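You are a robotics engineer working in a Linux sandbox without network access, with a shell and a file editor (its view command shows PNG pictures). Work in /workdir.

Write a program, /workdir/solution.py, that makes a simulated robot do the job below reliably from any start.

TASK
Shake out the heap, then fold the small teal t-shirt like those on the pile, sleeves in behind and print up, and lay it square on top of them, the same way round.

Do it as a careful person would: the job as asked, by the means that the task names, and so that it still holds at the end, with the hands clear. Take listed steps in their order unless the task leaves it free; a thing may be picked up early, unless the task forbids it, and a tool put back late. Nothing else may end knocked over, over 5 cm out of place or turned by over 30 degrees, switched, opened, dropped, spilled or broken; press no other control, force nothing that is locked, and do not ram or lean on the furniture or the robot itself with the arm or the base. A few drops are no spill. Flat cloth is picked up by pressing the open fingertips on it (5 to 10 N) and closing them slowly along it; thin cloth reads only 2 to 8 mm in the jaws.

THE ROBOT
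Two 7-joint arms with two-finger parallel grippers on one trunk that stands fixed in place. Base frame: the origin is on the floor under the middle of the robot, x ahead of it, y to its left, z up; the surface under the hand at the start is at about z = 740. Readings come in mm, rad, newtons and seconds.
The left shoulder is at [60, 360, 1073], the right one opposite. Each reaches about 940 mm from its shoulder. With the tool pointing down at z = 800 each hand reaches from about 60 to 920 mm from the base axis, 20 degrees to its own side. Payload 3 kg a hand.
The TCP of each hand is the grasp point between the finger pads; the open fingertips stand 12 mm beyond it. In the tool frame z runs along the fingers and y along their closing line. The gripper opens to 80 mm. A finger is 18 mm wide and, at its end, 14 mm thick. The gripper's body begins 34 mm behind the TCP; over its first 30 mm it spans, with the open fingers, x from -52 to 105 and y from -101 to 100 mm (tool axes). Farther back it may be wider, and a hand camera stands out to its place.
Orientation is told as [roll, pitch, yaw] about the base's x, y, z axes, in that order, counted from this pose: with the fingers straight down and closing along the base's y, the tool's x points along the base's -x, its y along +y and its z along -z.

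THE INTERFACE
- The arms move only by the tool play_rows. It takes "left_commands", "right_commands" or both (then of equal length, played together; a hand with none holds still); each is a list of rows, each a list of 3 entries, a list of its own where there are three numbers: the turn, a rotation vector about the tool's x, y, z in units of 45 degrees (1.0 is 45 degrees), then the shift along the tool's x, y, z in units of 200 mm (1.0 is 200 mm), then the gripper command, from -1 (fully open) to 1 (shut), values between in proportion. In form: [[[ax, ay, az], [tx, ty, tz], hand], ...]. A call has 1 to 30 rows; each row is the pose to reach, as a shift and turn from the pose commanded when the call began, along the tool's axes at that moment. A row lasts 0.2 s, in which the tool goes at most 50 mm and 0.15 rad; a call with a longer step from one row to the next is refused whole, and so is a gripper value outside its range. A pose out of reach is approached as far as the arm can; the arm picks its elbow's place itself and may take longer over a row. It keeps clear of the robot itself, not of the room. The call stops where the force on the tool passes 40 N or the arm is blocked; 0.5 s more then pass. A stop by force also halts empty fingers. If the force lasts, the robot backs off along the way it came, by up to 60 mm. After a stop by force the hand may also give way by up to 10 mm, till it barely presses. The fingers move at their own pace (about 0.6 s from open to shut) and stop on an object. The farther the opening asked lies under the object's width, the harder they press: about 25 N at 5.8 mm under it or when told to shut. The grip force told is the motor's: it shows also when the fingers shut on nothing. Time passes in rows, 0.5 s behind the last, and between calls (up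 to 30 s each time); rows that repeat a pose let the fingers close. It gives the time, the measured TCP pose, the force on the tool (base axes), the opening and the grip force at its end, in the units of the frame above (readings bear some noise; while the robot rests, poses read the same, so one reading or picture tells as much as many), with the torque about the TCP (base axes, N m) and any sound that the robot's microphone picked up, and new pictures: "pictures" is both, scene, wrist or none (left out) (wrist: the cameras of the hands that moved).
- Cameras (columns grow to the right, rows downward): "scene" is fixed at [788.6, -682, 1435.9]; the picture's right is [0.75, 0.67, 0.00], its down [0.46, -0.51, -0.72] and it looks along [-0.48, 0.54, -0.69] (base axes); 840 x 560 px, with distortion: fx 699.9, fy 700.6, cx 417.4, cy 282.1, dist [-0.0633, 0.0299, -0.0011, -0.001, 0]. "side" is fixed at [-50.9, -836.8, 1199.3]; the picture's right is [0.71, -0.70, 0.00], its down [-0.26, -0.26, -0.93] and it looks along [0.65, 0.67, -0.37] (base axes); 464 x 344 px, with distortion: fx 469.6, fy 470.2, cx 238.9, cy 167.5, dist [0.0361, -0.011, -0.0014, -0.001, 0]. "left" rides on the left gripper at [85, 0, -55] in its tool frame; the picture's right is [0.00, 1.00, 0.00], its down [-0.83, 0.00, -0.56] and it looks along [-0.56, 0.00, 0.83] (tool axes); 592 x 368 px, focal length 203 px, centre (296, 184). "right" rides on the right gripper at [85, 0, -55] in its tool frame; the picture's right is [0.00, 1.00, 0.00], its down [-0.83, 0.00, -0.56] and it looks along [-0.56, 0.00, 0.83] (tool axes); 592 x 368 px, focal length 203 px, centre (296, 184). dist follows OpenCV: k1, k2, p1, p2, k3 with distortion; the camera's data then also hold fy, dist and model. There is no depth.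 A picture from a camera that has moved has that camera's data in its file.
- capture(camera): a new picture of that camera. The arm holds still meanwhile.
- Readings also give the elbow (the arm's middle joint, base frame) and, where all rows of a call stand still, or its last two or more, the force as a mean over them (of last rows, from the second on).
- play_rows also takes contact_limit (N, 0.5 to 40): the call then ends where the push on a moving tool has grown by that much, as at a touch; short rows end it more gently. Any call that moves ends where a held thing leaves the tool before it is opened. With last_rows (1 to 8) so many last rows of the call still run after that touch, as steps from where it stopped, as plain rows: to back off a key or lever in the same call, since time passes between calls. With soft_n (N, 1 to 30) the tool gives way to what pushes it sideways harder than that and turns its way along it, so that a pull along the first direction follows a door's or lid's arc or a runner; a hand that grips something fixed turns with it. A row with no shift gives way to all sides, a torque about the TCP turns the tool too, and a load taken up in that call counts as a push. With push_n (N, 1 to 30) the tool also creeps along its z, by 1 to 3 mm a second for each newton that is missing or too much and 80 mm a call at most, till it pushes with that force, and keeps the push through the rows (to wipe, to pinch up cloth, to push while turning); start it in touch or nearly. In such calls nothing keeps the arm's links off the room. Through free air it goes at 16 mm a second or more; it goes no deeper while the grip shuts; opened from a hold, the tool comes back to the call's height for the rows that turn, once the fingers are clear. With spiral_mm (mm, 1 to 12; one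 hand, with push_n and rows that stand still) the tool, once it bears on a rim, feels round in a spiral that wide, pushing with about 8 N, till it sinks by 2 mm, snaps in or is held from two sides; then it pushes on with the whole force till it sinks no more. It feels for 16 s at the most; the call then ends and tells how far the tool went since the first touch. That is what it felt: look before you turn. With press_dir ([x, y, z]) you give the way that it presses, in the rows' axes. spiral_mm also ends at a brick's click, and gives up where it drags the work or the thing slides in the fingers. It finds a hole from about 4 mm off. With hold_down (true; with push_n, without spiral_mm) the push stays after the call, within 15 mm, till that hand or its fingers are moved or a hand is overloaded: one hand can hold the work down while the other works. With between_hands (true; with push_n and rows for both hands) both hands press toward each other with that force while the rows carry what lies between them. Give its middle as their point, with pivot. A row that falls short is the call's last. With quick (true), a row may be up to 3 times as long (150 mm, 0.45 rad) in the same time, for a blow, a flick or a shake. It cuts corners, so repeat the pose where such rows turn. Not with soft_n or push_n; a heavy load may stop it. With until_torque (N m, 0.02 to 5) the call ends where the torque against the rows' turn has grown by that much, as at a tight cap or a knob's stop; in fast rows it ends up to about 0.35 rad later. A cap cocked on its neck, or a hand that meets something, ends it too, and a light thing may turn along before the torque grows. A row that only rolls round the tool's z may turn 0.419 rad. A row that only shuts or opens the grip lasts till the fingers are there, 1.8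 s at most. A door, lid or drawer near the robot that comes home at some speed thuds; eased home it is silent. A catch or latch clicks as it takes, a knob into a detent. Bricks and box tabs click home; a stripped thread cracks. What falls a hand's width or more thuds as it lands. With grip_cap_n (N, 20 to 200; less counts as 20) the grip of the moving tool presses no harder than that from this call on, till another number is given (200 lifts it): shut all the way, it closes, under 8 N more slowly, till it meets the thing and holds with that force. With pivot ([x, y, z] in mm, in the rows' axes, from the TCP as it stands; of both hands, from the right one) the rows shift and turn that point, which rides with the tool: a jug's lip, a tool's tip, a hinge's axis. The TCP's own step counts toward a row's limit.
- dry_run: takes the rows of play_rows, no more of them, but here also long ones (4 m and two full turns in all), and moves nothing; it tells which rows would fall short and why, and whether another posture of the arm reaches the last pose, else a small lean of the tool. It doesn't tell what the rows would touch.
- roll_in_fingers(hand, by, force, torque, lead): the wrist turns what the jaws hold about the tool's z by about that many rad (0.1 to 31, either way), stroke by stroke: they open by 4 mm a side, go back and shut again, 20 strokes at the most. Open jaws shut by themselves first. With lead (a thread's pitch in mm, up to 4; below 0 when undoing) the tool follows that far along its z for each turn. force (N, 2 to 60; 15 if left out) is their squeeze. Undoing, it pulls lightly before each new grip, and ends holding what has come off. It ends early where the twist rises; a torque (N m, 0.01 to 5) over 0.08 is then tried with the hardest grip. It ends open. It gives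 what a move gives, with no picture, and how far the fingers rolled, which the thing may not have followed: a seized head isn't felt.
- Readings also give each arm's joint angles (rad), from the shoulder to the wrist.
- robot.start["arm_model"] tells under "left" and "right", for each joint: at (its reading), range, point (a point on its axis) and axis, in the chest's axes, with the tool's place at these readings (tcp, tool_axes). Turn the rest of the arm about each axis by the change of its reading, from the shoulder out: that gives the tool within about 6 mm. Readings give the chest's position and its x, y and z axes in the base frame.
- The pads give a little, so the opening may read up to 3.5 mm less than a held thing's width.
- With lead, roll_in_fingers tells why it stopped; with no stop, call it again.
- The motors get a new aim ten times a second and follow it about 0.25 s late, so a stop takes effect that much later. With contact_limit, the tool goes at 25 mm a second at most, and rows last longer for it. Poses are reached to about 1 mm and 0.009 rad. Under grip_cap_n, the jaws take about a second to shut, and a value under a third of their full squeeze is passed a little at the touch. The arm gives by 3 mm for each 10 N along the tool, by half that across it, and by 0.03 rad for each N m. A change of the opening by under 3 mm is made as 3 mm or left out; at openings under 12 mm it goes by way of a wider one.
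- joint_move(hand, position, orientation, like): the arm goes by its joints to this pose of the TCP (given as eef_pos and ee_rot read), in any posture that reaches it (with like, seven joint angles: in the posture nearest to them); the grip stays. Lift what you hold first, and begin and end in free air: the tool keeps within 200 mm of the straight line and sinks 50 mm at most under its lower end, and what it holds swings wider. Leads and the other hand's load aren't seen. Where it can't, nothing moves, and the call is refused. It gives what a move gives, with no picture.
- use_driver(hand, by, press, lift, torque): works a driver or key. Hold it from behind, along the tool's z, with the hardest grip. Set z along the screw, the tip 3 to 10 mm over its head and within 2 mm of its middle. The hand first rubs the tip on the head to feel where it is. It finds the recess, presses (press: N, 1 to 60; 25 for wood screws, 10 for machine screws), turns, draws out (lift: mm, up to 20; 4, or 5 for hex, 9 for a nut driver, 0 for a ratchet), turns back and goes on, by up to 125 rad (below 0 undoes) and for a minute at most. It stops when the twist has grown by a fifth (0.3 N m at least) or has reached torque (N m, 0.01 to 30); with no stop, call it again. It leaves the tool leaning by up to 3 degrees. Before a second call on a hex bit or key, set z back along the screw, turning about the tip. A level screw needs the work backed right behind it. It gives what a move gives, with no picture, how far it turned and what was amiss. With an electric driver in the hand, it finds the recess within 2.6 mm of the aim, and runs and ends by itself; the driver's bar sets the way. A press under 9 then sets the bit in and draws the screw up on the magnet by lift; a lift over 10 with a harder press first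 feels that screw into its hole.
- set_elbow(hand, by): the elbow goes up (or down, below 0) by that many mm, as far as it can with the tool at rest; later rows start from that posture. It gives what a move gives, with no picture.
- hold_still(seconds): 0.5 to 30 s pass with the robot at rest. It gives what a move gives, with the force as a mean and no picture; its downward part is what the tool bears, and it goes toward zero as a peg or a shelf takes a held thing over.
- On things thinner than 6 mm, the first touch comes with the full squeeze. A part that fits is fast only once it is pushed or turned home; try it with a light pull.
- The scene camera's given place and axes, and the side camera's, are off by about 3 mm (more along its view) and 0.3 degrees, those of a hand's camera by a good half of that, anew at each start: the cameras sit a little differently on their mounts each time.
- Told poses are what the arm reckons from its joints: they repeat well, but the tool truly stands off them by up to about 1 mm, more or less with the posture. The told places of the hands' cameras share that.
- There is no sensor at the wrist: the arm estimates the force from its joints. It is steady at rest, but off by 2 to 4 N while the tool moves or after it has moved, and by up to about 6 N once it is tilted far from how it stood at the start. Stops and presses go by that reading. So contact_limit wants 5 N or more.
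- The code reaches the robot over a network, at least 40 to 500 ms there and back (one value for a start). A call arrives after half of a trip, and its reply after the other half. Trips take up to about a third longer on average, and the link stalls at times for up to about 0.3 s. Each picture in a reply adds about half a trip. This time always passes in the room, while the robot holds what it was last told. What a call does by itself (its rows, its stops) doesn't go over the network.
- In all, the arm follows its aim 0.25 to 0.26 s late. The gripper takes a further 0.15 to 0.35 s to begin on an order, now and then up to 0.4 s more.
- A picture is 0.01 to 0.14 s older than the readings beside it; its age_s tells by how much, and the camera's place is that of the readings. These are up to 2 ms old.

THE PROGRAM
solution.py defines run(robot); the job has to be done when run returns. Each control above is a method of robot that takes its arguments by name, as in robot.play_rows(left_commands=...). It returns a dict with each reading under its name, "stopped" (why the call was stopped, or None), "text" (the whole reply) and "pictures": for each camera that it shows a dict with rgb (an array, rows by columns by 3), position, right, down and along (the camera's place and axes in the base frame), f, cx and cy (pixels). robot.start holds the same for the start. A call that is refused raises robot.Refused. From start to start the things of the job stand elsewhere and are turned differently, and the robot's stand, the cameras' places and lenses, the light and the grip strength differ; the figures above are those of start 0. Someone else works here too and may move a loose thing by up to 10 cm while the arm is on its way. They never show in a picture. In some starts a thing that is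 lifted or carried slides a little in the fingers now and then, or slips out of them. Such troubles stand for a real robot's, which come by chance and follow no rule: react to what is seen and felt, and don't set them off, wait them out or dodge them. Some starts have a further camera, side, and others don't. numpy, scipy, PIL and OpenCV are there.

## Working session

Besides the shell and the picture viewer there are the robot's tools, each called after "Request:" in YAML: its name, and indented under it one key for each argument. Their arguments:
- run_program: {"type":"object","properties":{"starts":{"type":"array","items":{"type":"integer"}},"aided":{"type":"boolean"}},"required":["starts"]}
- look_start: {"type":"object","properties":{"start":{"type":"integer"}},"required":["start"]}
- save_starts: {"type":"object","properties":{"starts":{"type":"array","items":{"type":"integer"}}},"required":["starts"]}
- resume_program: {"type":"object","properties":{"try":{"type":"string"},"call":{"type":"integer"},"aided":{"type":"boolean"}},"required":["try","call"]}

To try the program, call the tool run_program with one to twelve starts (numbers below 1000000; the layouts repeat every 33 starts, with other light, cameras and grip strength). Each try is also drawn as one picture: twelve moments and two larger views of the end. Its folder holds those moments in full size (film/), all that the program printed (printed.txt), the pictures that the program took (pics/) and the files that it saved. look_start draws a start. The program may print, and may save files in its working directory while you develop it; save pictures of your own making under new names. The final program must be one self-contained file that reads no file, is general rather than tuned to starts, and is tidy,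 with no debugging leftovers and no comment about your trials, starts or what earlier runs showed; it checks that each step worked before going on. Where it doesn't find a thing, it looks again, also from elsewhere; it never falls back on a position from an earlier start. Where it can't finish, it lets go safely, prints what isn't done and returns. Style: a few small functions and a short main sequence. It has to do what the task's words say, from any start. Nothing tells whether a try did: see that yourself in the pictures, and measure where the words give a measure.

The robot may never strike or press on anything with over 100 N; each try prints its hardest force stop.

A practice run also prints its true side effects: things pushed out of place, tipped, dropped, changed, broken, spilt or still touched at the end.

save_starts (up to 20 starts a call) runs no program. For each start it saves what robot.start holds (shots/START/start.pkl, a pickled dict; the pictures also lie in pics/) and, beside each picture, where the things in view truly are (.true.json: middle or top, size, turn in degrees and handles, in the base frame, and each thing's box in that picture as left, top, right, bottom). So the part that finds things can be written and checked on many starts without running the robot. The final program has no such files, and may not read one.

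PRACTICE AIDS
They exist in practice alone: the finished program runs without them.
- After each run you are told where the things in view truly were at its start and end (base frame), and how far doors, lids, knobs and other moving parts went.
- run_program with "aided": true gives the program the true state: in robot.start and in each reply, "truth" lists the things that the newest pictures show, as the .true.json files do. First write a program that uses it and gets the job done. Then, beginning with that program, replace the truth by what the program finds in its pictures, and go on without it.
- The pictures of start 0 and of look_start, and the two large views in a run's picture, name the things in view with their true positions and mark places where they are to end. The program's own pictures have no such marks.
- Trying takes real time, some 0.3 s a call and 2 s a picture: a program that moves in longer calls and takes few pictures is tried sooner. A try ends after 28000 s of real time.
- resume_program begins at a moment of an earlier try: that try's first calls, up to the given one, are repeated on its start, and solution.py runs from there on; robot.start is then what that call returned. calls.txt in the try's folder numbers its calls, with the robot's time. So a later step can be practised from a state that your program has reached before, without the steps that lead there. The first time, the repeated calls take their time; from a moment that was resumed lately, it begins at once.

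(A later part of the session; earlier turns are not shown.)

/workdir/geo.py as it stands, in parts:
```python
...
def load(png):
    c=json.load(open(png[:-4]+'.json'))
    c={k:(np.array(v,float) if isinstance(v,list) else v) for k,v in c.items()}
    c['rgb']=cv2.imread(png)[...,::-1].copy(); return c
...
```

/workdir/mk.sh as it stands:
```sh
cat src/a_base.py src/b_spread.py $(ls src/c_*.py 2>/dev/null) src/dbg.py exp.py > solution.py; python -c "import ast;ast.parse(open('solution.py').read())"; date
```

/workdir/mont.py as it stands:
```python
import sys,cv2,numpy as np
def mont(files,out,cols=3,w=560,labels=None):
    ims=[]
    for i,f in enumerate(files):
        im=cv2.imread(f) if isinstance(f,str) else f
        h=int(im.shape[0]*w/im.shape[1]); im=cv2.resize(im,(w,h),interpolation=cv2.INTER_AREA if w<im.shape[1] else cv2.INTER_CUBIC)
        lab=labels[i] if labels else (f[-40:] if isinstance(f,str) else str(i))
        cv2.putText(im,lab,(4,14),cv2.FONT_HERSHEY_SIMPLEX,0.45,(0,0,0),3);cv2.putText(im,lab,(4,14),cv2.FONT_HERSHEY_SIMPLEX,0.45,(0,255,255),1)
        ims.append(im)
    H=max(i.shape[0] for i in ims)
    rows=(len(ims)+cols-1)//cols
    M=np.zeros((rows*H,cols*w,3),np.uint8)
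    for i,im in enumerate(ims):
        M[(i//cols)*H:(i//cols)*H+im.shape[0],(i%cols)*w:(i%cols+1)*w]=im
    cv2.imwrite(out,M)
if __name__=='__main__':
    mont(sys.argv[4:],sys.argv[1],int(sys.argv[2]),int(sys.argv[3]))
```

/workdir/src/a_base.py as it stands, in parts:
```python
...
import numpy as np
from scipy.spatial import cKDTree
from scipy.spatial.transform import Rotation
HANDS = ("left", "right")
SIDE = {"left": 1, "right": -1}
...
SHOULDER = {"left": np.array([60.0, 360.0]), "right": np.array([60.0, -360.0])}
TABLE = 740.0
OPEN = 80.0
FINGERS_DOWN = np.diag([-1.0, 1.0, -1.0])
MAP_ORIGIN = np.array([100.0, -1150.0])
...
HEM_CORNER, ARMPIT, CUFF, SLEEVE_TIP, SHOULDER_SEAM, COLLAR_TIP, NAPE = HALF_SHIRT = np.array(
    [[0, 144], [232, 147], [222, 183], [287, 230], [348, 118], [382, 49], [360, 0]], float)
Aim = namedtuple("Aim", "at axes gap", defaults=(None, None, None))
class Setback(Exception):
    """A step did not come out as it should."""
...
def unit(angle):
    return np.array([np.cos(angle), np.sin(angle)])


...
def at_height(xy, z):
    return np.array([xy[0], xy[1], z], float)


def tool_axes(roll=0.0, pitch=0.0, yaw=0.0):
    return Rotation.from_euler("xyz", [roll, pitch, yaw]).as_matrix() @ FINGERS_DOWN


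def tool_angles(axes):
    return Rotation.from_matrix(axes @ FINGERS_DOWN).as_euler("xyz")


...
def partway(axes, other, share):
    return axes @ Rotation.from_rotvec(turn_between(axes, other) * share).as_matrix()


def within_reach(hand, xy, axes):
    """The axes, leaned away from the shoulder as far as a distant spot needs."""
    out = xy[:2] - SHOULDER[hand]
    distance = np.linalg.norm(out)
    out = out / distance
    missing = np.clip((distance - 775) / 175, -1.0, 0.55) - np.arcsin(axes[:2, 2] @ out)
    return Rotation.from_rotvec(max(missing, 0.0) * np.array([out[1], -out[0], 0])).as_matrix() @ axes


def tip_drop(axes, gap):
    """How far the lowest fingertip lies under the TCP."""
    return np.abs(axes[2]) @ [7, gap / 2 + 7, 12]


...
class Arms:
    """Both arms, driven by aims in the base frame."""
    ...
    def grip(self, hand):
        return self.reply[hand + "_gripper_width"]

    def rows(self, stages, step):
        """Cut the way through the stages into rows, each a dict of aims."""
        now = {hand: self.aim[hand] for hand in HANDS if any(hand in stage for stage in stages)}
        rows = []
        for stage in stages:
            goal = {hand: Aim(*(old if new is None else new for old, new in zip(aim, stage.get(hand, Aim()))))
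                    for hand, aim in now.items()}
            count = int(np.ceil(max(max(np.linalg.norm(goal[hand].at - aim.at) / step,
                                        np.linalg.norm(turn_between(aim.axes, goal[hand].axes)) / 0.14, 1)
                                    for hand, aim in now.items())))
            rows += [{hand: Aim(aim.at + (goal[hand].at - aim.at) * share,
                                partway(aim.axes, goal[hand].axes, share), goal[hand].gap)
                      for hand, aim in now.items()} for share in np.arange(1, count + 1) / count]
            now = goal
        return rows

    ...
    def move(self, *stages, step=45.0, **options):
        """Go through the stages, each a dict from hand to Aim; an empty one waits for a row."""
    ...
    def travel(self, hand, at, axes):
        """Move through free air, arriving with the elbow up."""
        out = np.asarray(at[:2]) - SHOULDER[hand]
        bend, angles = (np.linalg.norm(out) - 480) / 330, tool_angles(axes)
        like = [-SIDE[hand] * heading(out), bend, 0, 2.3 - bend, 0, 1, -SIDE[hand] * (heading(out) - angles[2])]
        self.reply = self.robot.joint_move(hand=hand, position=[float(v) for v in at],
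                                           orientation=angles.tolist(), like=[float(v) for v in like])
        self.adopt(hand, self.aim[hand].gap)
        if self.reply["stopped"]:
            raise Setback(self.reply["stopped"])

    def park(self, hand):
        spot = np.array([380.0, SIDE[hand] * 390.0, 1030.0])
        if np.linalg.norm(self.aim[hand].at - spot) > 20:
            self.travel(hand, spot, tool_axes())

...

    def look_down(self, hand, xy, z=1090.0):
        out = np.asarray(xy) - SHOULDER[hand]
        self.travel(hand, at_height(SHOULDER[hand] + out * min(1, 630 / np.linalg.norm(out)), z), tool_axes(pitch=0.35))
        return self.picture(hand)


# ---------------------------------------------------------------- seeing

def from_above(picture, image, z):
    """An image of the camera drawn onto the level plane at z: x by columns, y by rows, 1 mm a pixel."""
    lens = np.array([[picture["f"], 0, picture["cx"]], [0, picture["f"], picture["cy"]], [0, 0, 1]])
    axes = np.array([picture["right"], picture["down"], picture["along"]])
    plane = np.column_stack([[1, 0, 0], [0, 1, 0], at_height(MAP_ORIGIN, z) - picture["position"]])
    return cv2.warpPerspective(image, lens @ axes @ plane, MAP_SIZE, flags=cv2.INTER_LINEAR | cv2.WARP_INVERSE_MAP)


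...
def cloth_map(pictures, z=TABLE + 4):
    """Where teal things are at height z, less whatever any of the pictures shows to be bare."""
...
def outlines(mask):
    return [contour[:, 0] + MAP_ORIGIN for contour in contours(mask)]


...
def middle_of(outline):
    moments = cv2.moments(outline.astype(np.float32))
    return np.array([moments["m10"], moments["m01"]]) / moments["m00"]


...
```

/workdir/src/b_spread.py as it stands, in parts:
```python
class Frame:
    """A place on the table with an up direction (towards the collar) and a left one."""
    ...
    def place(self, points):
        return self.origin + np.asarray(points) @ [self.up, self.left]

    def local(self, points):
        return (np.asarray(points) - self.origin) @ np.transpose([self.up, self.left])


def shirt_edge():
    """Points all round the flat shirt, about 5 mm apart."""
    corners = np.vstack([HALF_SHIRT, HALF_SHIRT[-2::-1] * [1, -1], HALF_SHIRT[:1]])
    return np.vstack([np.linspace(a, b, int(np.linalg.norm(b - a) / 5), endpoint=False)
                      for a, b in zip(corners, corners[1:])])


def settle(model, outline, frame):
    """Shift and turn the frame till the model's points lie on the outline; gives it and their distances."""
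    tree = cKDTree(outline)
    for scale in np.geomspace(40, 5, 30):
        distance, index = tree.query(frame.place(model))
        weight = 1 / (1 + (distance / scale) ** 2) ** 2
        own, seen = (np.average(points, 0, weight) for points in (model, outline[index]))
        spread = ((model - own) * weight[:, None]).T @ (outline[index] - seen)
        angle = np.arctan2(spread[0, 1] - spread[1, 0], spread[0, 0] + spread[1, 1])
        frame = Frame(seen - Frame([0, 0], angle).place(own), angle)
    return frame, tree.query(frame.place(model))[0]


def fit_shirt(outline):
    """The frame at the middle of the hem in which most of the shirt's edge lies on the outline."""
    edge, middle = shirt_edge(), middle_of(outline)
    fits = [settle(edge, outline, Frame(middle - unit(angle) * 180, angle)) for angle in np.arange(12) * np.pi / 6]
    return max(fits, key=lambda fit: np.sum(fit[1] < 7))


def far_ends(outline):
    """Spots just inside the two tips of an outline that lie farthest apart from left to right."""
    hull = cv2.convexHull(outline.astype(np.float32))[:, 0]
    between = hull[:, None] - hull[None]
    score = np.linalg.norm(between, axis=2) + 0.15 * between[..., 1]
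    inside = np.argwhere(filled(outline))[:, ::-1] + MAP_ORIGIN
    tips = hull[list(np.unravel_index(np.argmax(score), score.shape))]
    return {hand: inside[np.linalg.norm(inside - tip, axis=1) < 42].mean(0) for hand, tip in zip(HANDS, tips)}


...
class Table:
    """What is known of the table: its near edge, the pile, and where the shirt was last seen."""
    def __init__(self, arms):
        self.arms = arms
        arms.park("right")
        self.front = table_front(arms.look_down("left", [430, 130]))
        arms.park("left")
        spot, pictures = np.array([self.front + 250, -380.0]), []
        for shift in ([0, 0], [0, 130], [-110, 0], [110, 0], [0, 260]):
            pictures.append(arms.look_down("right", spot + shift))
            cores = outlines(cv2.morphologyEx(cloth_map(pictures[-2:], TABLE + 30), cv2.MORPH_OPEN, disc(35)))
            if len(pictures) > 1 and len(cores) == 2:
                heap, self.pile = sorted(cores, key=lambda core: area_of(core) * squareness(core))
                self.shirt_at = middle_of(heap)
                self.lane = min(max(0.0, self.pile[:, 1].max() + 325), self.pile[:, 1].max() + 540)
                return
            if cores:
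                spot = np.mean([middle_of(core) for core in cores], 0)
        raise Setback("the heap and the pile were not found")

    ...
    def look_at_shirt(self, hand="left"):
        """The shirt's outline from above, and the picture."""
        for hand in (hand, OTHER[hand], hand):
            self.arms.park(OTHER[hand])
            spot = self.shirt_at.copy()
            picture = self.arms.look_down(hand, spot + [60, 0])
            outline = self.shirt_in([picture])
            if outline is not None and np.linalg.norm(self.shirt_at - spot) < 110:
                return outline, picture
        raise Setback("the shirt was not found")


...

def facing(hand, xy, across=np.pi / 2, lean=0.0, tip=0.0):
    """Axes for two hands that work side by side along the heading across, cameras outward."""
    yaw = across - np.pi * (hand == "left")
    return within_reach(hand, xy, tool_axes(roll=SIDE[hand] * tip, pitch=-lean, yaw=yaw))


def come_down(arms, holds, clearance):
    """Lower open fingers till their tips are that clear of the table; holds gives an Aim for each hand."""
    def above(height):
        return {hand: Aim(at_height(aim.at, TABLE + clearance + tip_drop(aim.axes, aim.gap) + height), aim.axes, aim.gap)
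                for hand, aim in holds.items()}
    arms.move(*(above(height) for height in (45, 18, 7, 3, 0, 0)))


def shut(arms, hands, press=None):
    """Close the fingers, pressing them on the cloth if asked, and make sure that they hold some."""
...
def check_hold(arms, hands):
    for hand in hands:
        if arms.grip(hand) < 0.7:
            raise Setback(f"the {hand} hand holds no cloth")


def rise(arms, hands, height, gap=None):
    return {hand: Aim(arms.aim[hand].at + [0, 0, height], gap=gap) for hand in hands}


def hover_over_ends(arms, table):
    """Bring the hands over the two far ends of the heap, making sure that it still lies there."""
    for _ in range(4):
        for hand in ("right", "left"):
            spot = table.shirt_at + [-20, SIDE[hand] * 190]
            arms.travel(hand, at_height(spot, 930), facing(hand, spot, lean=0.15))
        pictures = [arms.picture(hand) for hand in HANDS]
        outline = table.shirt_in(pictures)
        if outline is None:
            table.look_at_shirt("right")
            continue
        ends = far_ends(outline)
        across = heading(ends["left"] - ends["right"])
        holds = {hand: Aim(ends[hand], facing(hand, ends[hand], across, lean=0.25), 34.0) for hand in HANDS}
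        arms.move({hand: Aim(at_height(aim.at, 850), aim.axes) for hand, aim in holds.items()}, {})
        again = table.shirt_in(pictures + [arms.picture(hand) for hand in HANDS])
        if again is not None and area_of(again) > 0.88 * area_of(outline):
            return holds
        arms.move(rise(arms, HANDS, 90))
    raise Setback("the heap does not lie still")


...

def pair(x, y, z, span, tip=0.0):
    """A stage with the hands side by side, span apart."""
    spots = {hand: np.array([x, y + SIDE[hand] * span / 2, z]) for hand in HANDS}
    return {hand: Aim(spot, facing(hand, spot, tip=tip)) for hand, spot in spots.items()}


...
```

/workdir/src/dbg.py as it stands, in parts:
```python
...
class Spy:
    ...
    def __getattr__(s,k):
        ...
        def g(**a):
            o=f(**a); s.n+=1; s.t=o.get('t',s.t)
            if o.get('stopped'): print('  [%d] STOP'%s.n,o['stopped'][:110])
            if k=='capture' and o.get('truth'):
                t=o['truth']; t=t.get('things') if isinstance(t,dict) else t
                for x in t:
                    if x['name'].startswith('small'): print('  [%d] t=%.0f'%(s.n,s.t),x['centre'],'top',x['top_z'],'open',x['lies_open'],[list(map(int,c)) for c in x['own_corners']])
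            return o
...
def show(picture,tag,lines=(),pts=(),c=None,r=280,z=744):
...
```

```bash
cd /workdir; python - <<'E'
s=open('src/a_base.py').read()
a=s.index("def within_reach"); b=s.index("def tip_drop")
s=s[:a]+'''def within_reach(hand, at, axes):
    """The axes, leaned no more than it takes for the wrist to be neither too near nor too far."""
    out = at - at_height(SHOULDER[hand], SHOULDER_Z)
    hinge = np.array([out[1], -out[0], 0]) / np.linalg.norm(out[:2])
    options = []
    for lean in np.linspace(-0.6, 0.6, 61):
        leaned = Rotation.from_rotvec(hinge * lean).as_matrix() @ axes
        flange = out - 207 * leaned[:, 2]
        along = flange @ leaned[:, 2]
        wrist = np.hypot(along, np.linalg.norm(flange - along * leaned[:, 2]) - 88)
        options.append((max(wrist - 702, 212 - wrist, 0) + abs(lean), lean, leaned))
    return min(options)[2]


'''+s[b:]
s=s.replace("TABLE = 740.0\n","SHOULDER_Z = 1073.0\nTABLE = 740.0\n")
s=s.replace('''                    for hand, aim in now.items()}
            count =''','''                    for hand, aim in now.items()}
            for hand in stage:
                goal[hand] = goal[hand]._replace(axes=within_reach(hand, goal[hand].at, goal[hand].axes))
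            count =''')
s=s.replace('''        out = np.asarray(at[:2]) - SHOULDER[hand]
        bend, angles = (np.linalg.norm(out) - 480) / 330, tool_angles(axes)''','''        out = at[:2] - SHOULDER[hand]
        bend, angles = (np.linalg.norm(out) - 480) / 330, tool_angles(within_reach(hand, at, axes))''')
a=s.index("    def look_down"); b=s.index("# ---------------------------------------------------------------- seeing")
s=s[:a]+'''    def look_down(self, hand, xy, z=1090.0):
        """A picture with the spot xy under the camera, or as nearly so as the arm reaches."""
        out = np.asarray(xy) + [60, 0] - SHOULDER[hand]
        short = out * max(0, 1 - 690 / np.linalg.norm(out))
        self.travel(hand, at_height(SHOULDER[hand] + out - short, z), tool_axes(pitch=0.35 - np.arctan(short[0] / 380)))
        return self.picture(hand)


'''+s[b:]
open('src/a_base.py','w').write(s)

s=open('src/b_spread.py').read()
s=s.replace('arms.look_down("left", [430, 130])','arms.look_down("left", [370, 130])')
s=s.replace("self.front + 250, -380.0","self.front + 200, -380.0").replace("spot + [60, 0])","spot)")
s=s.replace("for scale in np.geomspace(40, 5, 30):","for scale in np.geomspace(20, 4, 24):")
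a=s.index("def fit_shirt"); b=s.index("def far_ends")
s=s[:a]+'''def fit_shirt(outline):
    """The frame at the middle of the hem in which most of the shirt's edge lies on the outline."""
    edge, fits = shirt_edge(), []
    for angle in np.arange(12) * np.pi / 6:
        frame = Frame(middle_of(outline), angle)
        hem = np.percentile(frame.local(outline)[:, 0], 8)
        fits.append(settle(edge, outline, Frame(frame.place([hem, 0]), angle)))
    return max(fits, key=lambda fit: np.sum(fit[1] < 7))


'''+s[b:]
s=s.replace('''def facing(hand, xy, across=np.pi / 2, lean=0.0, tip=0.0):
    """Axes for two hands that work side by side along the heading across, cameras outward."""
    yaw = across - np.pi * (hand == "left")
    return within_reach(hand, xy, tool_axes(roll=SIDE[hand] * tip, pitch=-lean, yaw=yaw))
''','''def abreast(hand, across=np.pi / 2, lean=0.0, tip=0.0):
    """Axes for two hands side by side along the heading across: cameras and lean outward, fingers tipped ahead."""
    return tool_axes(roll=-SIDE[hand] * tip, pitch=-lean, yaw=across - np.pi * (hand == "left"))
''')
s=s.replace('''    def above(height):
        return {hand: Aim(at_height(aim.at, TABLE + clearance + tip_drop(aim.axes, aim.gap) + height), aim.axes, aim.gap)
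                for hand, aim in holds.items()}
    arms.move(*(above(height) for height in (45, 18, 7, 3, 0, 0)))
''','''    lowest = {}
    for hand, (spot, axes, gap) in holds.items():
        axes = within_reach(hand, at_height(spot, TABLE + 15), axes)
        lowest[hand] = Aim(at_height(spot, TABLE + clearance + tip_drop(axes, gap)), axes, gap)
    arms.move(*({hand: aim._replace(at=aim.at + [0, 0, height]) for hand, aim in lowest.items()}
                for height in (45, 18, 7, 3, 0, 0)))
''')
s=s.replace("facing(hand, spot, lean=0.15)","abreast(hand, lean=0.15)")
s=s.replace("facing(hand, ends[hand], across, lean=0.25)","abreast(hand, across, lean=0.1 + SIDE[hand] * 0.18)")
a=s.index("def pair(")
s=s[:a]+'''def pair(x, y, z, span):
    """A stage with the hands side by side, span apart."""
    return {hand: Aim(np.array([x, y + SIDE[hand] * span / 2, z]), abreast(hand)) for hand in HANDS}


def span_of(arms):
    return np.linalg.norm(arms.aim["left"].at - arms.aim["right"].at)


def shake_out(arms, table):
    """Lift the shirt by two ends, pull it taut, shake it and lay it out away from the robot."""
    come_down(arms, hover_over_ends(arms, table), 6)
    shut(arms, HANDS, press=6)
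    x, y = max(table.hem, 340), table.lane
    arms.move(rise(arms, HANDS, 160), pair(x, y, 1110, max(span_of(arms), 190)), {})
    check_hold(arms, HANDS)
    arms.move(pair(x, y, 1110, 480), contact_limit=7)
    span = span_of(arms) - 22
    arms.move(*(pair(x, y, z, span) for z in (1110, 1190, 1090, 1190, 1090, 1110)), step=140, quick=True)
    check_hold(arms, HANDS)
    arms.move(pair(table.hem - 45, y, TABLE + 297, span), {}, pair(table.hem + 215, y, TABLE + 26, span), {}, step=40)
    let_go(arms, {hand: unit(0) for hand in HANDS})
    table.shirt_at = np.array([table.hem + 130, y])


def let_go(arms, onward):
    """Open the fingers while they go on the way they came, so that neither pushes the cloth back."""
    def ahead(distance, height):
        return {hand: Aim(arms.aim[hand].at + at_height(way * distance, height), gap=26.0) for hand, way in onward.items()}
    arms.move(ahead(4, 0), ahead(12, 2), ahead(16, 12), ahead(16, 85))


def swing_over(arms, goals, height):
    """Carry what the hands hold to their goals in an arch."""
    starts = dict(arms.aim)
    count = int(max(np.linalg.norm(goal.at - starts[hand].at) for hand, goal in goals.items()) / 40) + 4
    stages = [{hand: Aim(starts[hand].at + (goal.at - starts[hand].at) * (1 - np.cos(angle)) / 2
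                         + [0, 0, height * np.sin(angle)], partway(starts[hand].axes, goal.axes, angle / np.pi))
               for hand, goal in goals.items()} for angle in np.linspace(0, np.pi, count + 1)[1:]]
    arms.move(*stages, {})
    check_hold(arms, goals)


def shoulder_edge(picture, frame, outline, out):
    """Where the edge of a shoulder that lies turned down on the back shows as a dark line."""
    own = frame.local(outline)
    crease = own[np.abs(own[:, 1] - out) < 15, 0].max()
    ups, aside = np.arange(crease - 130, crease - 40), np.arange(-20, 15)
    points = frame.place(np.stack(np.broadcast_arrays(ups[:, None] + 0.55 * aside, out + np.sign(out) * aside), -1))
    green = from_above(picture, picture["rgb"][..., 1].astype(np.float32), TABLE + 8)
    shade = cv2.remap(green, np.float32(points - MAP_ORIGIN), None, cv2.INTER_LINEAR).mean(1)
    dip = gaussian_filter1d(shade, 9) - gaussian_filter1d(shade, 2)
    print("edge", round(crease), round(crease - ups[np.argmax(dip)]), np.round(dip.max(), 1))
    return frame.place([ups[np.argmax(dip)], out]), crease - ups[np.argmax(dip)]


def turn_up_shoulders(arms, table, picture, frame, outline):
    """Take the shoulders, which lie turned down on the back, and swing them over to where they belong."""
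    holds, goals = {}, {}
    edges = {hand: shoulder_edge(picture, frame, outline, SIDE[hand] * 97) for hand in HANDS}
    reach = max(spot[0] + 2 * depth for spot, depth in edges.values())
    for hand, (spot, _) in edges.items():
        holds[hand] = Aim(spot + frame.up * 3, abreast(hand, frame.angle + np.pi / 2, lean=0.05), 44.0)
        goals[hand] = Aim(np.array([reach, table.lane + SIDE[hand] * 97, TABLE + 25]), abreast(hand, lean=0.05))
        arms.travel(hand, at_height(spot, 880), holds[hand].axes)
    come_down(arms, holds, 6.5)
    shut(arms, HANDS)
    print("shoulders", [arms.grip(h) for h in HANDS])
    swing_over(arms, goals, 55)
    let_go(arms, {hand: unit(0) for hand in HANDS})
    table.shirt_at = np.array([reach - 150, table.lane])
'''
s=s.replace('''        arms.park("left")
        spot''','''        self.hem = min(self.front + 50, 505)
        arms.park("left")
        spot''')
open('src/b_spread.py','w').write(s)
s=open('src/a_base.py').read()
s=s.replace("from scipy.spatial import cKDTree","from scipy.ndimage import gaussian_filter1d\nfrom scipy.spatial import cKDTree")
open('src/a_base.py','w').write(s)
E
cat > src/c_fold.py <<'E'


# ---------------------------------------------------------------- folding

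def corner_of(outline, frame, near, way, radius=60):
    """The point of the outline that sticks out farthest that way, of those near a point of the frame."""
    own = frame.local(outline)
    own = own[np.linalg.norm(own - near, axis=1) < radius]
    if not len(own):
        raise Setback("a corner of the shirt is not where it should be")
    return own[np.argmax(own @ way)]


def fold_in(arms, hand, frame, start, end, height, clearance):
    """Take the edge at start and lay it down at end, both in the shirt's frame."""
    side = SIDE[hand]
    hold = Aim(frame.place(start), tool_axes(roll=-side * 0.06, yaw=frame.angle), 34.0)
    arms.travel(hand, at_height(hold.at, 860), hold.axes)
    come_down(arms, {hand: hold}, 0.5)
    shut(arms, [hand])
    print("fold_in", hand, np.round(start), np.round(end), arms.grip(hand))
    axes = tool_axes(roll=side * 0.3, yaw=frame.angle)
    swing_over(arms, {hand: Aim(at_height(frame.place(end), TABLE + 13 + clearance), axes)}, height)
    let_go(arms, {hand: -side * frame.left})


def fold_side(arms, table, hand, frame, outline, half_width):
    """Fold one sleeve onto the back, and then the hem's corner on that side."""
    side = np.array([1, SIDE[hand]])
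    tip = corner_of(outline, frame, SLEEVE_TIP * side, [0.25, 0.97] * side)
    end = [SLEEVE_TIP[0] - 3, 2 * half_width - SLEEVE_TIP[1] + 36]
    fold_in(arms, hand, frame, tip - [3, 14] * side, end * side, 85, 19)
    outline, picture = table.look_at_shirt(hand)
    frame = follow(outline, frame, half_width)
    show(picture, "sleeve", [outline, frame.place(shirt_edge())])
    corner = corner_of(outline, frame, HEM_CORNER * side, [-0.6, 0.8] * side, 80)
    end = [14, 2 * half_width - HEM_CORNER[1] + 22]
    fold_in(arms, hand, frame, corner + [14, -8] * side, end * side, 32, 11)
    outline, picture = table.look_at_shirt(hand)
    frame = follow(outline, frame, half_width)
    show(picture, "hem", [outline, frame.place(shirt_edge())])
    return frame, outline


def follow(outline, frame, half_width):
    """The shirt's frame after a fold, from the part of its edge that no fold moves."""
    edge = shirt_edge()
    return settle(edge[np.abs(edge[:, 1]) < half_width - 12], outline, frame)[0]
E
cat > exp.py <<'E'

def run(robot):
    robot=Spy(robot); arms=Arms(robot)
    table=Table(arms); print('front',table.front,'lane',table.lane)
    shake_out(arms,table)
    o,p=table.look_at_shirt(); f,d=fit_shirt(o); show(p,'lay1',[o,f.place(shirt_edge())]); print('fit',f.origin,f.angle,np.mean(d<7),'call',robot.n)
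    turn_up_shoulders(arms,table,p,f,o)
    o,p=table.look_at_shirt(); f,d=fit_shirt(o); show(p,'lay2',[o,f.place(shirt_edge())]); print('fit',f.origin,f.angle,np.mean(d<7),'call',robot.n)
    for h in HANDS:
        f,o=fold_side(arms,table,h,f,o,90)
    print('call',robot.n)
E
python - <<'E'
s=open('/workdir/src/dbg.py').read()
s=s.replace("if x['name'].startswith('small'): print(","if x['name'].startswith('small') and x['lies_open']!=s.__dict__.get('lo'): s.lo=x['lies_open']; print(")
open('/workdir/src/dbg.py','w').write(s)
E
sh mk.sh; cat > tmp/h.py <<'E'
import sys; sys.path.insert(0,'/workdir')
exec(open('/workdir/solution.py').read())
import glob,geo
fs=['runs/010_start2/pics/009_left.png']+[sorted(glob.glob(f'runs/019_start{s}/pics/*left.png'))[i] for s,i in ((2,-2),(16,-1),(18,-1))]
for f in fs:
    p=geo.load(f); o=max(outlines(cloth_map([p])),key=area_of); fr,d=fit_shirt(o); print(f,fr.origin,fr.angle,np.mean(d<7))
    for v in (97,-97): shoulder_edge(p,fr,o,v)
import time; t=time.time()
for at in ([850,100,755],[900,100,755],[290,330,900],[500,0,800]):
    print(tool_angles(within_reach('left',np.array(at,float),tool_axes())).round(2))
print(time.time()-t, abreast('left',tip=0.3)[:,2], abreast('right',tip=0.3)[:,2], tool_axes(roll=0.3)[:,2])
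E
python tmp/h.py
```

```text
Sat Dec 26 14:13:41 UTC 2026
runs/010_start2/pics/009_left.png [345.53367684  54.44689013] 0.05864952614606838 0.5423728813559322
edge 278 94 6.0
edge 266 87 6.4
runs/019_start2/pics/036_left.png [371.70551495  82.8911493 ] -0.04477382899594715 0.5084745762711864
edge 263 95 5.0
edge 264 81 7.4
runs/019_start16/pics/036_left.png [533.3139435   -7.46619489] -0.06336607939581336 0.4542372881355932
edge 261 97 6.0
edge 257 89 7.5
runs/019_start18/pics/036_left.png [572.9395658  14.982525 ] -0.06152364516286022 0.5186440677966102
edge 263 92 9.8
edge 221 49 9.1
[-0.1  -0.28  0.01]
[-0.2  -0.57  0.06]
[0.04 0.3  0.01]
[0. 0. 0.]
0.003545045852661133 [-2.95520207e-01 -5.55111512e-17 -9.55336489e-01] [-2.95520207e-01  5.55111512e-17 -9.55336489e-01] [ 0.          0.29552021 -0.95533649]
```

```bash
cd /workdir; sed -i 's/return tool_axes(roll=-SIDE\[hand\] \* tip,/return tool_axes(roll=SIDE[hand] * tip,/' src/b_spread.py; sh mk.sh
cat > sm.sh <<'E'
# summary montage of a run batch: sh sm.sh 021 cols width [glob]
python mont.py tmp/a.png ${2:-6} ${3:-320} $(ls runs/$1_*/${4:-d*}.jpg)
E
```

```text
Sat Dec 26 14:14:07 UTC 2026
```

Request:
run_program:
  starts: [2,0,14,18,16,6]
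  aided: true

```text
start 2: the program crashed; ended at 114 s after 58 calls; force stops 0; side effects: eid tee is still touched; picture: runs/021_start2/film.png
truly, at the start (base frame, mm): small teal t-shirt middle [627.0, -49.0, 774.0], its own corners (two of the hem, then the upper outer ends) [[723.0, -16.0, 743.0], [631.0, -14.0, 741.0], [557.0, 23.0, 744.0], [661.0, -145.0, 741.0]], the middle of its top edge [532.0, -90.0, 751.0], 23% lying open; folded teal t-shirt middle [575.0, -331.0, 774.0], turned -109.0 degrees; folded teal t-shirt middle [579.0, -328.0, 754.0], turned -111.0 degrees; shirt board middle [581.0, -329.0, 742.0], turned -110.0 degrees
truly, at the end (base frame, mm): small teal t-shirt middle [565.0, 77.0, 750.0], its own corners (two of the hem, then the upper outer ends) [[369.0, -46.0, 742.0], [378.0, 147.0, 754.0], [650.0, 59.0, 758.0], [652.0, -54.0, 823.0]], the middle of its top edge [727.0, 101.0, 742.0], 71% lying open; folded teal t-shirt middle [579.0, -328.0, 754.0], turned -111.0 degrees; folded teal t-shirt middle [575.0, -331.0, 774.0], turned -109.0 degrees; shirt board middle [581.0, -329.0, 742.0], turned -110.0 degrees; cream basket middle [982.0, -95.0, 785.0], turned -90.0 degrees; gift tray middle [972.0, 215.0, 755.0], turned -90.0 degrees
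  [4] t=4 [627.0, -49.0, 774.0] top 856.0 open 0.23 [[723, -16, 743], [631, -14, 741], [557, 23, 744], [661, -145, 741]]
front 326.0 lane 92.0
  [21] STOP stopped in row 4 (right hand): the force on the tool changed by as much as was asked; the commanded pose now l
  [28] t=56 [524.0, 115.0, 746.0] top 763.0 open 0.69 [[371, -46, 742], [346, 238, 747], [586, 338, 747], [608, -81, 747]]
fit [348.80160059  96.68982689] 0.07516179960725622 0.5491525423728814 call 28
edge 266 96 6.3
edge 269 78 5.7
shoulders [2.2, 2.2]
  [38] t=78 [570.0, 98.0, 744.0] top 765.0 open 0.95 [[378, -52, 742], [371, 232, 748], [657, 318, 752], [665, -106, 750]]
fit [366.99100109  89.88051839] 0.030548199060042237 0.9559322033898305 call 38
fold_in left [287. 215.] [284. -14.] 2.6
  [46] t=91 [570.0, 81.0, 746.0] top 772.0 open 0.78 [[381, -50, 742], [371, 186, 757], [656, 68, 761], [665, -106, 750]]
fold_in left [ 20. 109.] [14. 58.] 4.1
  [54] t=106 [563.0, 83.0, 746.0] top 770.0 open 0.74 [[371, -42, 742], [374, 147, 753], [651, 69, 758], [656, -104, 750]]
fold_in right [ 287. -211.] [284.  14.] 2.6
Traceback (most recent call last):
  File "solution.py", line 577, in run
    f,o=fold_side(arms,table,h,f,o,90)
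        ~~~~~~~~~^^^^^^^^^^^^^^^^^^^^^
  File "solution.py", line 524, in fold_side
    fold_in(arms, hand, frame, tip - [3, 14] * side, end * side, 85, 19)
    ~~~~~~~^^^^^^^^^^^^^^^^^^^^^^^^^^^^^^^^^^^^^^^^^^^^^^^^^^^^^^^^^^^^^
  File "solution.py", line 515, in fold_in
    swing_over(arms, {hand: Aim(at_height(frame.place(end), TABLE + 13 + clearance), axes)}, height)
    ~~~~~~~~~~^^^^^^^^^^^^^^^^^^^^^^^^^^^^^^^^^^^^^^^^^^^^^^^^^^^^^^^^^^^^^^^^^^^^^^^^^^^^^^^^^^^^^^
  File "solution.py", line 461, in swing_over
    arms.move(*stages, {})
    ~~~~~~~~~^^^^^^^^^^^^^
  File "solution.py", line 144, in move
    raise Setback(stopped or "a hand did not get where it should")
<run_path>.Setback: a hand did not get where it should

start 0: the program crashed; ended at 39 s after 20 calls; force stops 0; side effects: eid tee is still touched; picture: runs/021_start0/film.png
truly, at the start (base frame, mm): small teal t-shirt middle [437.0, -487.0, 774.0], its own corners (two of the hem, then the upper outer ends) [[535.0, -458.0, 743.0], [443.0, -452.0, 741.0], [370.0, -413.0, 744.0], [468.0, -584.0, 741.0]], the middle of its top edge [341.0, -525.0, 751.0], 23% lying open; folded teal t-shirt middle [430.0, -768.0, 774.0], turned -86.0 degrees; folded teal t-shirt middle [436.0, -762.0, 754.0], turned -89.0 degrees; shirt board middle [435.0, -764.0, 742.0], turned -88.0 degrees; wooden greeting tag middle [774.0, 65.0, 769.0], turned -90.0 degrees
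truly, at the end (base frame, mm): small teal t-shirt middle [343.0, -339.0, 878.0], its own corners (two of the hem, then the upper outer ends) [[369.0, -400.0, 828.0], [357.0, -361.0, 742.0], [302.0, -290.0, 741.0], [339.0, -364.0, 1093.0]], the middle of its top edge [288.0, -350.0, 886.0], 15% lying open
  [3] t=3 [437.0, -487.0, 774.0] top 856.0 open 0.23 [[535, -458, 743], [443, -452, 741], [370, -413, 744], [468, -584, 741]]
front 230.0 lane -131.0
  [19] STOP stopped in row 4 (left hand): the held thing left the tool; the commanded pose is now the measured one
Traceback (most recent call last):
  File "solution.py", line 572, in run
    shake_out(arms,table)
    ~~~~~~~~~^^^^^^^^^^^^
  File "solution.py", line 441, in shake_out
    check_hold(arms, HANDS)
    ~~~~~~~~~~^^^^^^^^^^^^^
  File "solution.py", line 391, in check_hold
    raise Setback(f"the {hand} hand holds no cloth")
<run_path>.Setback: the left hand holds no cloth

start 14: the program crashed; ended at 24 s after 18 calls; force stops 1, the hardest at 40 N; side effects: eid pile is still touched; eid tee is still touched; picture: runs/021_start14/film.png
truly, at the start (base frame, mm): small teal t-shirt middle [566.0, -187.0, 774.0], its own corners (two of the hem, then the upper outer ends) [[664.0, -159.0, 743.0], [572.0, -152.0, 741.0], [500.0, -112.0, 744.0], [598.0, -283.0, 746.0]], the middle of its top edge [470.0, -224.0, 751.0], 23% lying open; folded teal t-shirt middle [543.0, -388.0, 775.0], turned -86.0 degrees; folded teal t-shirt middle [548.0, -381.0, 754.0], turned -88.0 degrees; shirt board middle [548.0, -384.0, 742.0], turned -87.0 degrees; gift tray middle [922.0, 115.0, 755.0], turned -90.0 degrees
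truly, at the end (base frame, mm): small teal t-shirt middle [567.0, -187.0, 773.0], its own corners (two of the hem, then the upper outer ends) [[664.0, -158.0, 743.0], [572.0, -152.0, 741.0], [500.0, -113.0, 744.0], [599.0, -282.0, 745.0]], the middle of its top edge [471.0, -225.0, 751.0], 23% lying open; folded teal t-shirt middle [544.0, -389.0, 774.0], turned -86.0 degrees; folded teal t-shirt middle [550.0, -381.0, 754.0], turned -88.0 degrees; shirt board middle [548.0, -384.0, 742.0], turned -87.0 degrees; cream basket middle [932.0, -195.0, 785.0], turned -90.0 degrees; gift tray middle [922.0, 115.0, 755.0], turned -90.0 degrees; flowered tea towel middle [854.0, -541.0, 760.0], its own corners [[974.0, -544.0, 741.0], [892.0, -488.0, 741.0], [738.0, -588.0, 741.0], [823.0, -487.0, 769.0]], 17% lying open
  [4] t=4 [566.0, -187.0, 774.0] top 856.0 open 0.23 [[664, -159, 743], [572, -152, 741], [500, -112, 744], [598, -283, 746]]
front 275.0 lane 28.0
  [18] STOP stopped in row 4 (right hand): the force on the tool passed its limit at 40 N (the readings are from after the
Traceback (most recent call last):
  File "solution.py", line 572, in run
    shake_out(arms,table)
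    ~~~~~~~~~^^^^^^^^^^^^
  File "solution.py", line 433, in shake_out
    come_down(arms, hover_over_ends(arms, table), 6)
    ~~~~~~~~~^^^^^^^^^^^^^^^^^^^^^^^^^^^^^^^^^^^^^^^
  File "solution.py", line 374, in come_down
    arms.move(*({hand: aim._replace(at=aim.at + [0, 0, height]) for hand, aim in lowest.items()}
    ~~~~~~~~~^^^^^^^^^^^^^^^^^^^^^^^^^^^^^^^^^^^^^^^^^^^^^^^^^^^^^^^^^^^^^^^^^^^^^^^^^^^^^^^^^^^
  File "solution.py", line 144, in move
    raise Setback(stopped or "a hand did not get where it should")
<run_path>.Setback: stopped in row 4 (right hand): the force on the tool passed its limit at 40 N (the readings are from after the stop); the commanded pose is now the measured one

start 18: the program crashed; ended at 66 s after 28 calls; force stops 0; side effects: none; picture: runs/021_start18/film.png
truly, at the start (base frame, mm): small teal t-shirt middle [693.0, -97.0, 774.0], its own corners (two of the hem, then the upper outer ends) [[789.0, -63.0, 743.0], [696.0, -62.0, 741.0], [622.0, -27.0, 744.0], [729.0, -192.0, 741.0]], the middle of its top edge [599.0, -140.0, 751.0], 23% lying open
truly, at the end (base frame, mm): small teal t-shirt middle [653.0, 28.0, 743.0], its own corners (two of the hem, then the upper outer ends) [[521.0, -106.0, 689.0], [514.0, 166.0, 706.0], [707.0, 244.0, 751.0], [723.0, -177.0, 746.0]], the middle of its top edge [635.0, 34.0, 746.0], 60% lying open; folded teal t-shirt middle [819.0, -377.0, 774.0], turned -105.0 degrees; folded teal t-shirt middle [823.0, -374.0, 754.0], turned -107.0 degrees; shirt board middle [825.0, -375.0, 742.0], turned -106.0 degrees
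  [3] t=3 [693.0, -97.0, 774.0] top 856.0 open 0.23 [[789, -63, 743], [696, -62, 741], [622, -27, 744], [729, -192, 741]]
front 519.0 lane 44.0
  [19] STOP stopped in row 4 (left hand): the force on the tool changed by as much as was asked; the commanded pose now li
  [26] t=62 [653.0, 28.0, 743.0] top 766.0 open 0.6 [[521, -106, 689], [514, 166, 706], [707, 244, 751], [723, -177, 746]]
fit [742.24441087  25.01855054] 3.1012463440981684 0.43389830508474575 call 26
edge 216 115 2.4
edge 229 130 2.2
Traceback (most recent call last):
  File "solution.py", line 574, in run
    turn_up_shoulders(arms,table,p,f,o)
    ~~~~~~~~~~~~~~~~~^^^^^^^^^^^^^^^^^^
  File "solution.py", line 486, in turn_up_shoulders
    arms.travel(hand, at_height(spot, 880), holds[hand].axes)
    ~~~~~~~~~~~^^^^^^^^^^^^^^^^^^^^^^^^^^^^^^^^^^^^^^^^^^^^^^
  File "solution.py", line 153, in travel
    self.reply = self.robot.joint_move(hand=hand, position=[float(v) for v in at],
                 ~~~~~~~~~~~~~~~~~~~~~^^^^^^^^^^^^^^^^^^^^^^^^^^^^^^^^^^^^^^^^^^^^
  File "solution.py", line 550, in g
    o=f(**a); s.n+=1; s.t=o.get('t',s.t)
Refused: it found no way there; nothing moved

start 16: the program crashed; ended at 33 s after 18 calls; force stops 0; side effects: eid tee is still touched; picture: runs/021_start16/film.png
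truly, at the start (base frame, mm): small teal t-shirt middle [737.0, -220.0, 774.0], its own corners (two of the hem, then the upper outer ends) [[824.0, -166.0, 743.0], [733.0, -185.0, 741.0], [653.0, -166.0, 744.0], [793.0, -305.0, 741.0]], the middle of its top edge [655.0, -282.0, 751.0], 23% lying open; folded teal t-shirt middle [700.0, -492.0, 774.0], turned -66.0 degrees; folded teal t-shirt middle [701.0, -482.0, 754.0], turned -68.0 degrees
truly, at the end (base frame, mm): small teal t-shirt middle [748.0, -213.0, 807.0], its own corners (two of the hem, then the upper outer ends) [[824.0, -163.0, 743.0], [720.0, -178.0, 742.0], [662.0, -161.0, 885.0], [800.0, -299.0, 896.0]], the middle of its top edge [682.0, -274.0, 742.0], 23% lying open; folded teal t-shirt middle [700.0, -492.0, 774.0], turned -66.0 degrees; folded teal t-shirt middle [701.0, -482.0, 754.0], turned -68.0 degrees; shirt board middle [703.0, -487.0, 742.0], turned -67.0 degrees; cream basket middle [1132.0, -245.0, 785.0], turned -90.0 degrees; flowered tea towel middle [1054.0, -590.0, 760.0], its own corners [[1174.0, -593.0, 741.0], [1092.0, -538.0, 741.0], [938.0, -638.0, 741.0], [1023.0, -537.0, 769.0]], 17% lying open
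  [3] t=3 [737.0, -220.0, 774.0] top 856.0 open 0.23 [[824, -166, 743], [733, -185, 741], [653, -166, 744], [793, -305, 741]]
front 472.0 lane 0.0
Traceback (most recent call last):
  File "solution.py", line 572, in run
    shake_out(arms,table)
    ~~~~~~~~~^^^^^^^^^^^^
  File "solution.py", line 436, in shake_out
    arms.move(rise(arms, HANDS, 160), pair(x, y, 1110, max(span_of(arms), 190)), {})
    ~~~~~~~~~^^^^^^^^^^^^^^^^^^^^^^^^^^^^^^^^^^^^^^^^^^^^^^^^^^^^^^^^^^^^^^^^^^^^^^^
  File "solution.py", line 144, in move
    raise Setback(stopped or "a hand did not get where it should")
<run_path>.Setback: a hand did not get where it should

start 6: the program crashed; ended at 119 s after 56 calls; force stops 0; side effects: eid tee is still touched; picture: runs/021_start6/film.png
truly, at the start (base frame, mm): small teal t-shirt middle [497.0, -69.0, 774.0], its own corners (two of the hem, then the upper outer ends) [[592.0, -32.0, 743.0], [500.0, -34.0, 741.0], [424.0, -1.0, 744.0], [536.0, -163.0, 741.0]], the middle of its top edge [405.0, -115.0, 751.0], 23% lying open; folded teal t-shirt middle [402.0, -331.0, 774.0], turned -76.0 degrees; folded teal t-shirt middle [406.0, -321.0, 754.0], turned -79.0 degrees; shirt board middle [406.0, -326.0, 742.0], turned -77.0 degrees; gift tray middle [872.0, 215.0, 755.0], turned -90.0 degrees; flowered tea towel middle [804.0, -441.0, 760.0], its own corners [[924.0, -444.0, 741.0], [842.0, -388.0, 741.0], [688.0, -488.0, 741.0], [773.0, -387.0, 769.0]], 17% lying open; wooden greeting tag middle [774.0, 465.0, 769.0], turned -90.0 degrees; cream basket middle [882.0, -95.0, 785.0], turned -90.0 degrees; long-stemmed paper rose middle [957.0, 405.0, 799.0], turned -90.0 degrees; posy block middle [862.0,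 465.0, 766.0], turned -90.0 degrees
truly, at the end (base frame, mm): small teal t-shirt middle [459.0, 74.0, 751.0], its own corners (two of the hem, then the upper outer ends) [[260.0, -45.0, 742.0], [281.0, 145.0, 746.0], [543.0, 54.0, 764.0], [539.0, -57.0, 826.0]], the middle of its top edge [625.0, 84.0, 742.0], 70% lying open; folded teal t-shirt middle [406.0, -321.0, 754.0], turned -79.0 degrees; folded teal t-shirt middle [402.0, -331.0, 774.0], turned -76.0 degrees; shirt board middle [406.0, -326.0, 742.0], turned -77.0 degrees; cream basket middle [882.0, -95.0, 785.0], turned -90.0 degrees; gift tray middle [872.0, 215.0, 755.0], turned -90.0 degrees
  [3] t=4 [497.0, -69.0, 774.0] top 856.0 open 0.23 [[592, -32, 743], [500, -34, 741], [424, -1, 744], [536, -163, 741]]
front 228.0 lane 89.0
  [19] STOP stopped in row 4 (right hand): the force on the tool changed by as much as was asked; the commanded pose now l
  [26] t=58 [420.0, 86.0, 746.0] top 766.0 open 0.69 [[253, -64, 742], [249, 229, 747], [483, 308, 747], [498, -120, 748]]
fit [244.68794103  86.5312555 ] 0.008516362041485391 0.5288135593220339 call 26
edge 269 59 8.4
edge 267 75 8.8
shoulders [3.5, 2.3]
  [36] t=81 [464.0, 91.0, 744.0] top 770.0 open 0.93 [[267, -54, 742], [273, 240, 747], [570, 307, 750], [536, -118, 749]]
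fit [263.83505604  98.07943024] -0.034149077894616055 0.8169491525423729 call 36
fold_in left [286. 214.] [284. -14.] 2.8
  [44] t=96 [463.0, 74.0, 745.0] top 770.0 open 0.76 [[270, -51, 742], [268, 188, 753], [551, 59, 765], [537, -118, 749]]
fold_in left [ 12. 104.] [14. 58.] 4.4
  [52] t=110 [459.0, 76.0, 745.0] top 770.0 open 0.75 [[261, -41, 742], [279, 146, 746], [545, 59, 764], [534, -116, 749]]
fold_in right [ 276. -205.] [284.  14.] 2.3
Traceback (most recent call last):
  File "solution.py", line 577, in run
    f,o=fold_side(arms,table,h,f,o,90)
        ~~~~~~~~~^^^^^^^^^^^^^^^^^^^^^
  File "solution.py", line 524, in fold_side
    fold_in(arms, hand, frame, tip - [3, 14] * side, end * side, 85, 19)
    ~~~~~~~^^^^^^^^^^^^^^^^^^^^^^^^^^^^^^^^^^^^^^^^^^^^^^^^^^^^^^^^^^^^^
  File "solution.py", line 515, in fold_in
    swing_over(arms, {hand: Aim(at_height(frame.place(end), TABLE + 13 + clearance), axes)}, height)
    ~~~~~~~~~~^^^^^^^^^^^^^^^^^^^^^^^^^^^^^^^^^^^^^^^^^^^^^^^^^^^^^^^^^^^^^^^^^^^^^^^^^^^^^^^^^^^^^^
  File "solution.py", line 461, in swing_over
    arms.move(*stages, {})
    ~~~~~~~~~^^^^^^^^^^^^^
  File "solution.py", line 144, in move
    raise Setback(stopped or "a hand did not get where it should")
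<run_path>.Setback: a hand did not get where it should
```

```bash
cd /workdir; sh sm.sh 021
```

```text
(no output)
```

View /workdir/tmp/a.png

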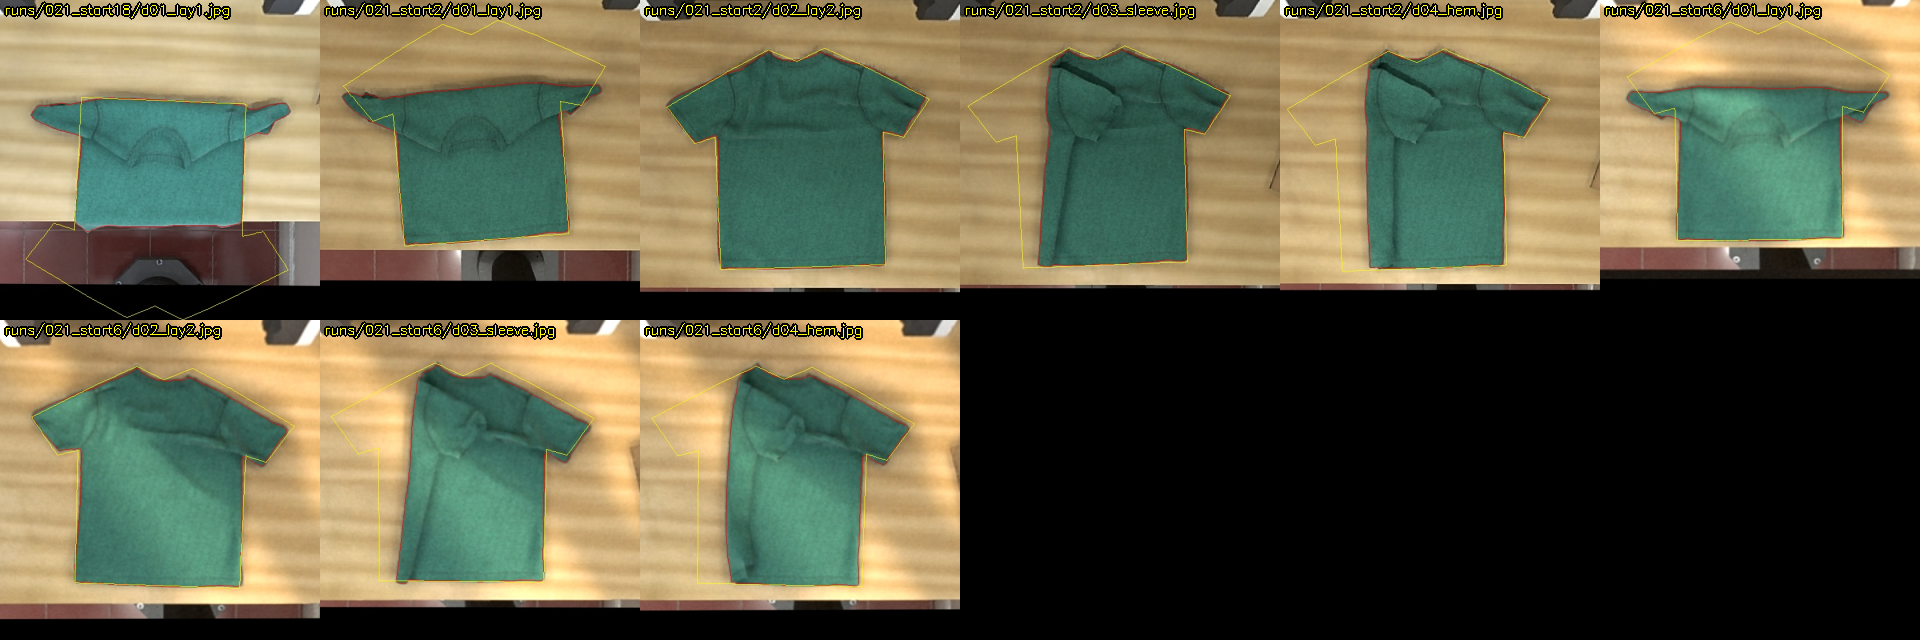

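```bash
cd /workdir; ls runs/021_start14/film; python mont.py tmp/a.png 3 640 $(ls runs/021_start14/film/* | tail -3) $(ls runs/021_start16/film/* | tail -3) $(ls runs/021_start0/film/* | tail -6|head -3)
```

```text
00_0s.png
01_0s.png
02_6s.png
03_6s.png
04_6s.png
05_12s.png
06_12s.png
07_19s.png
08_19s.png
09_19s.png
10_24s.png
11_24s.png
```

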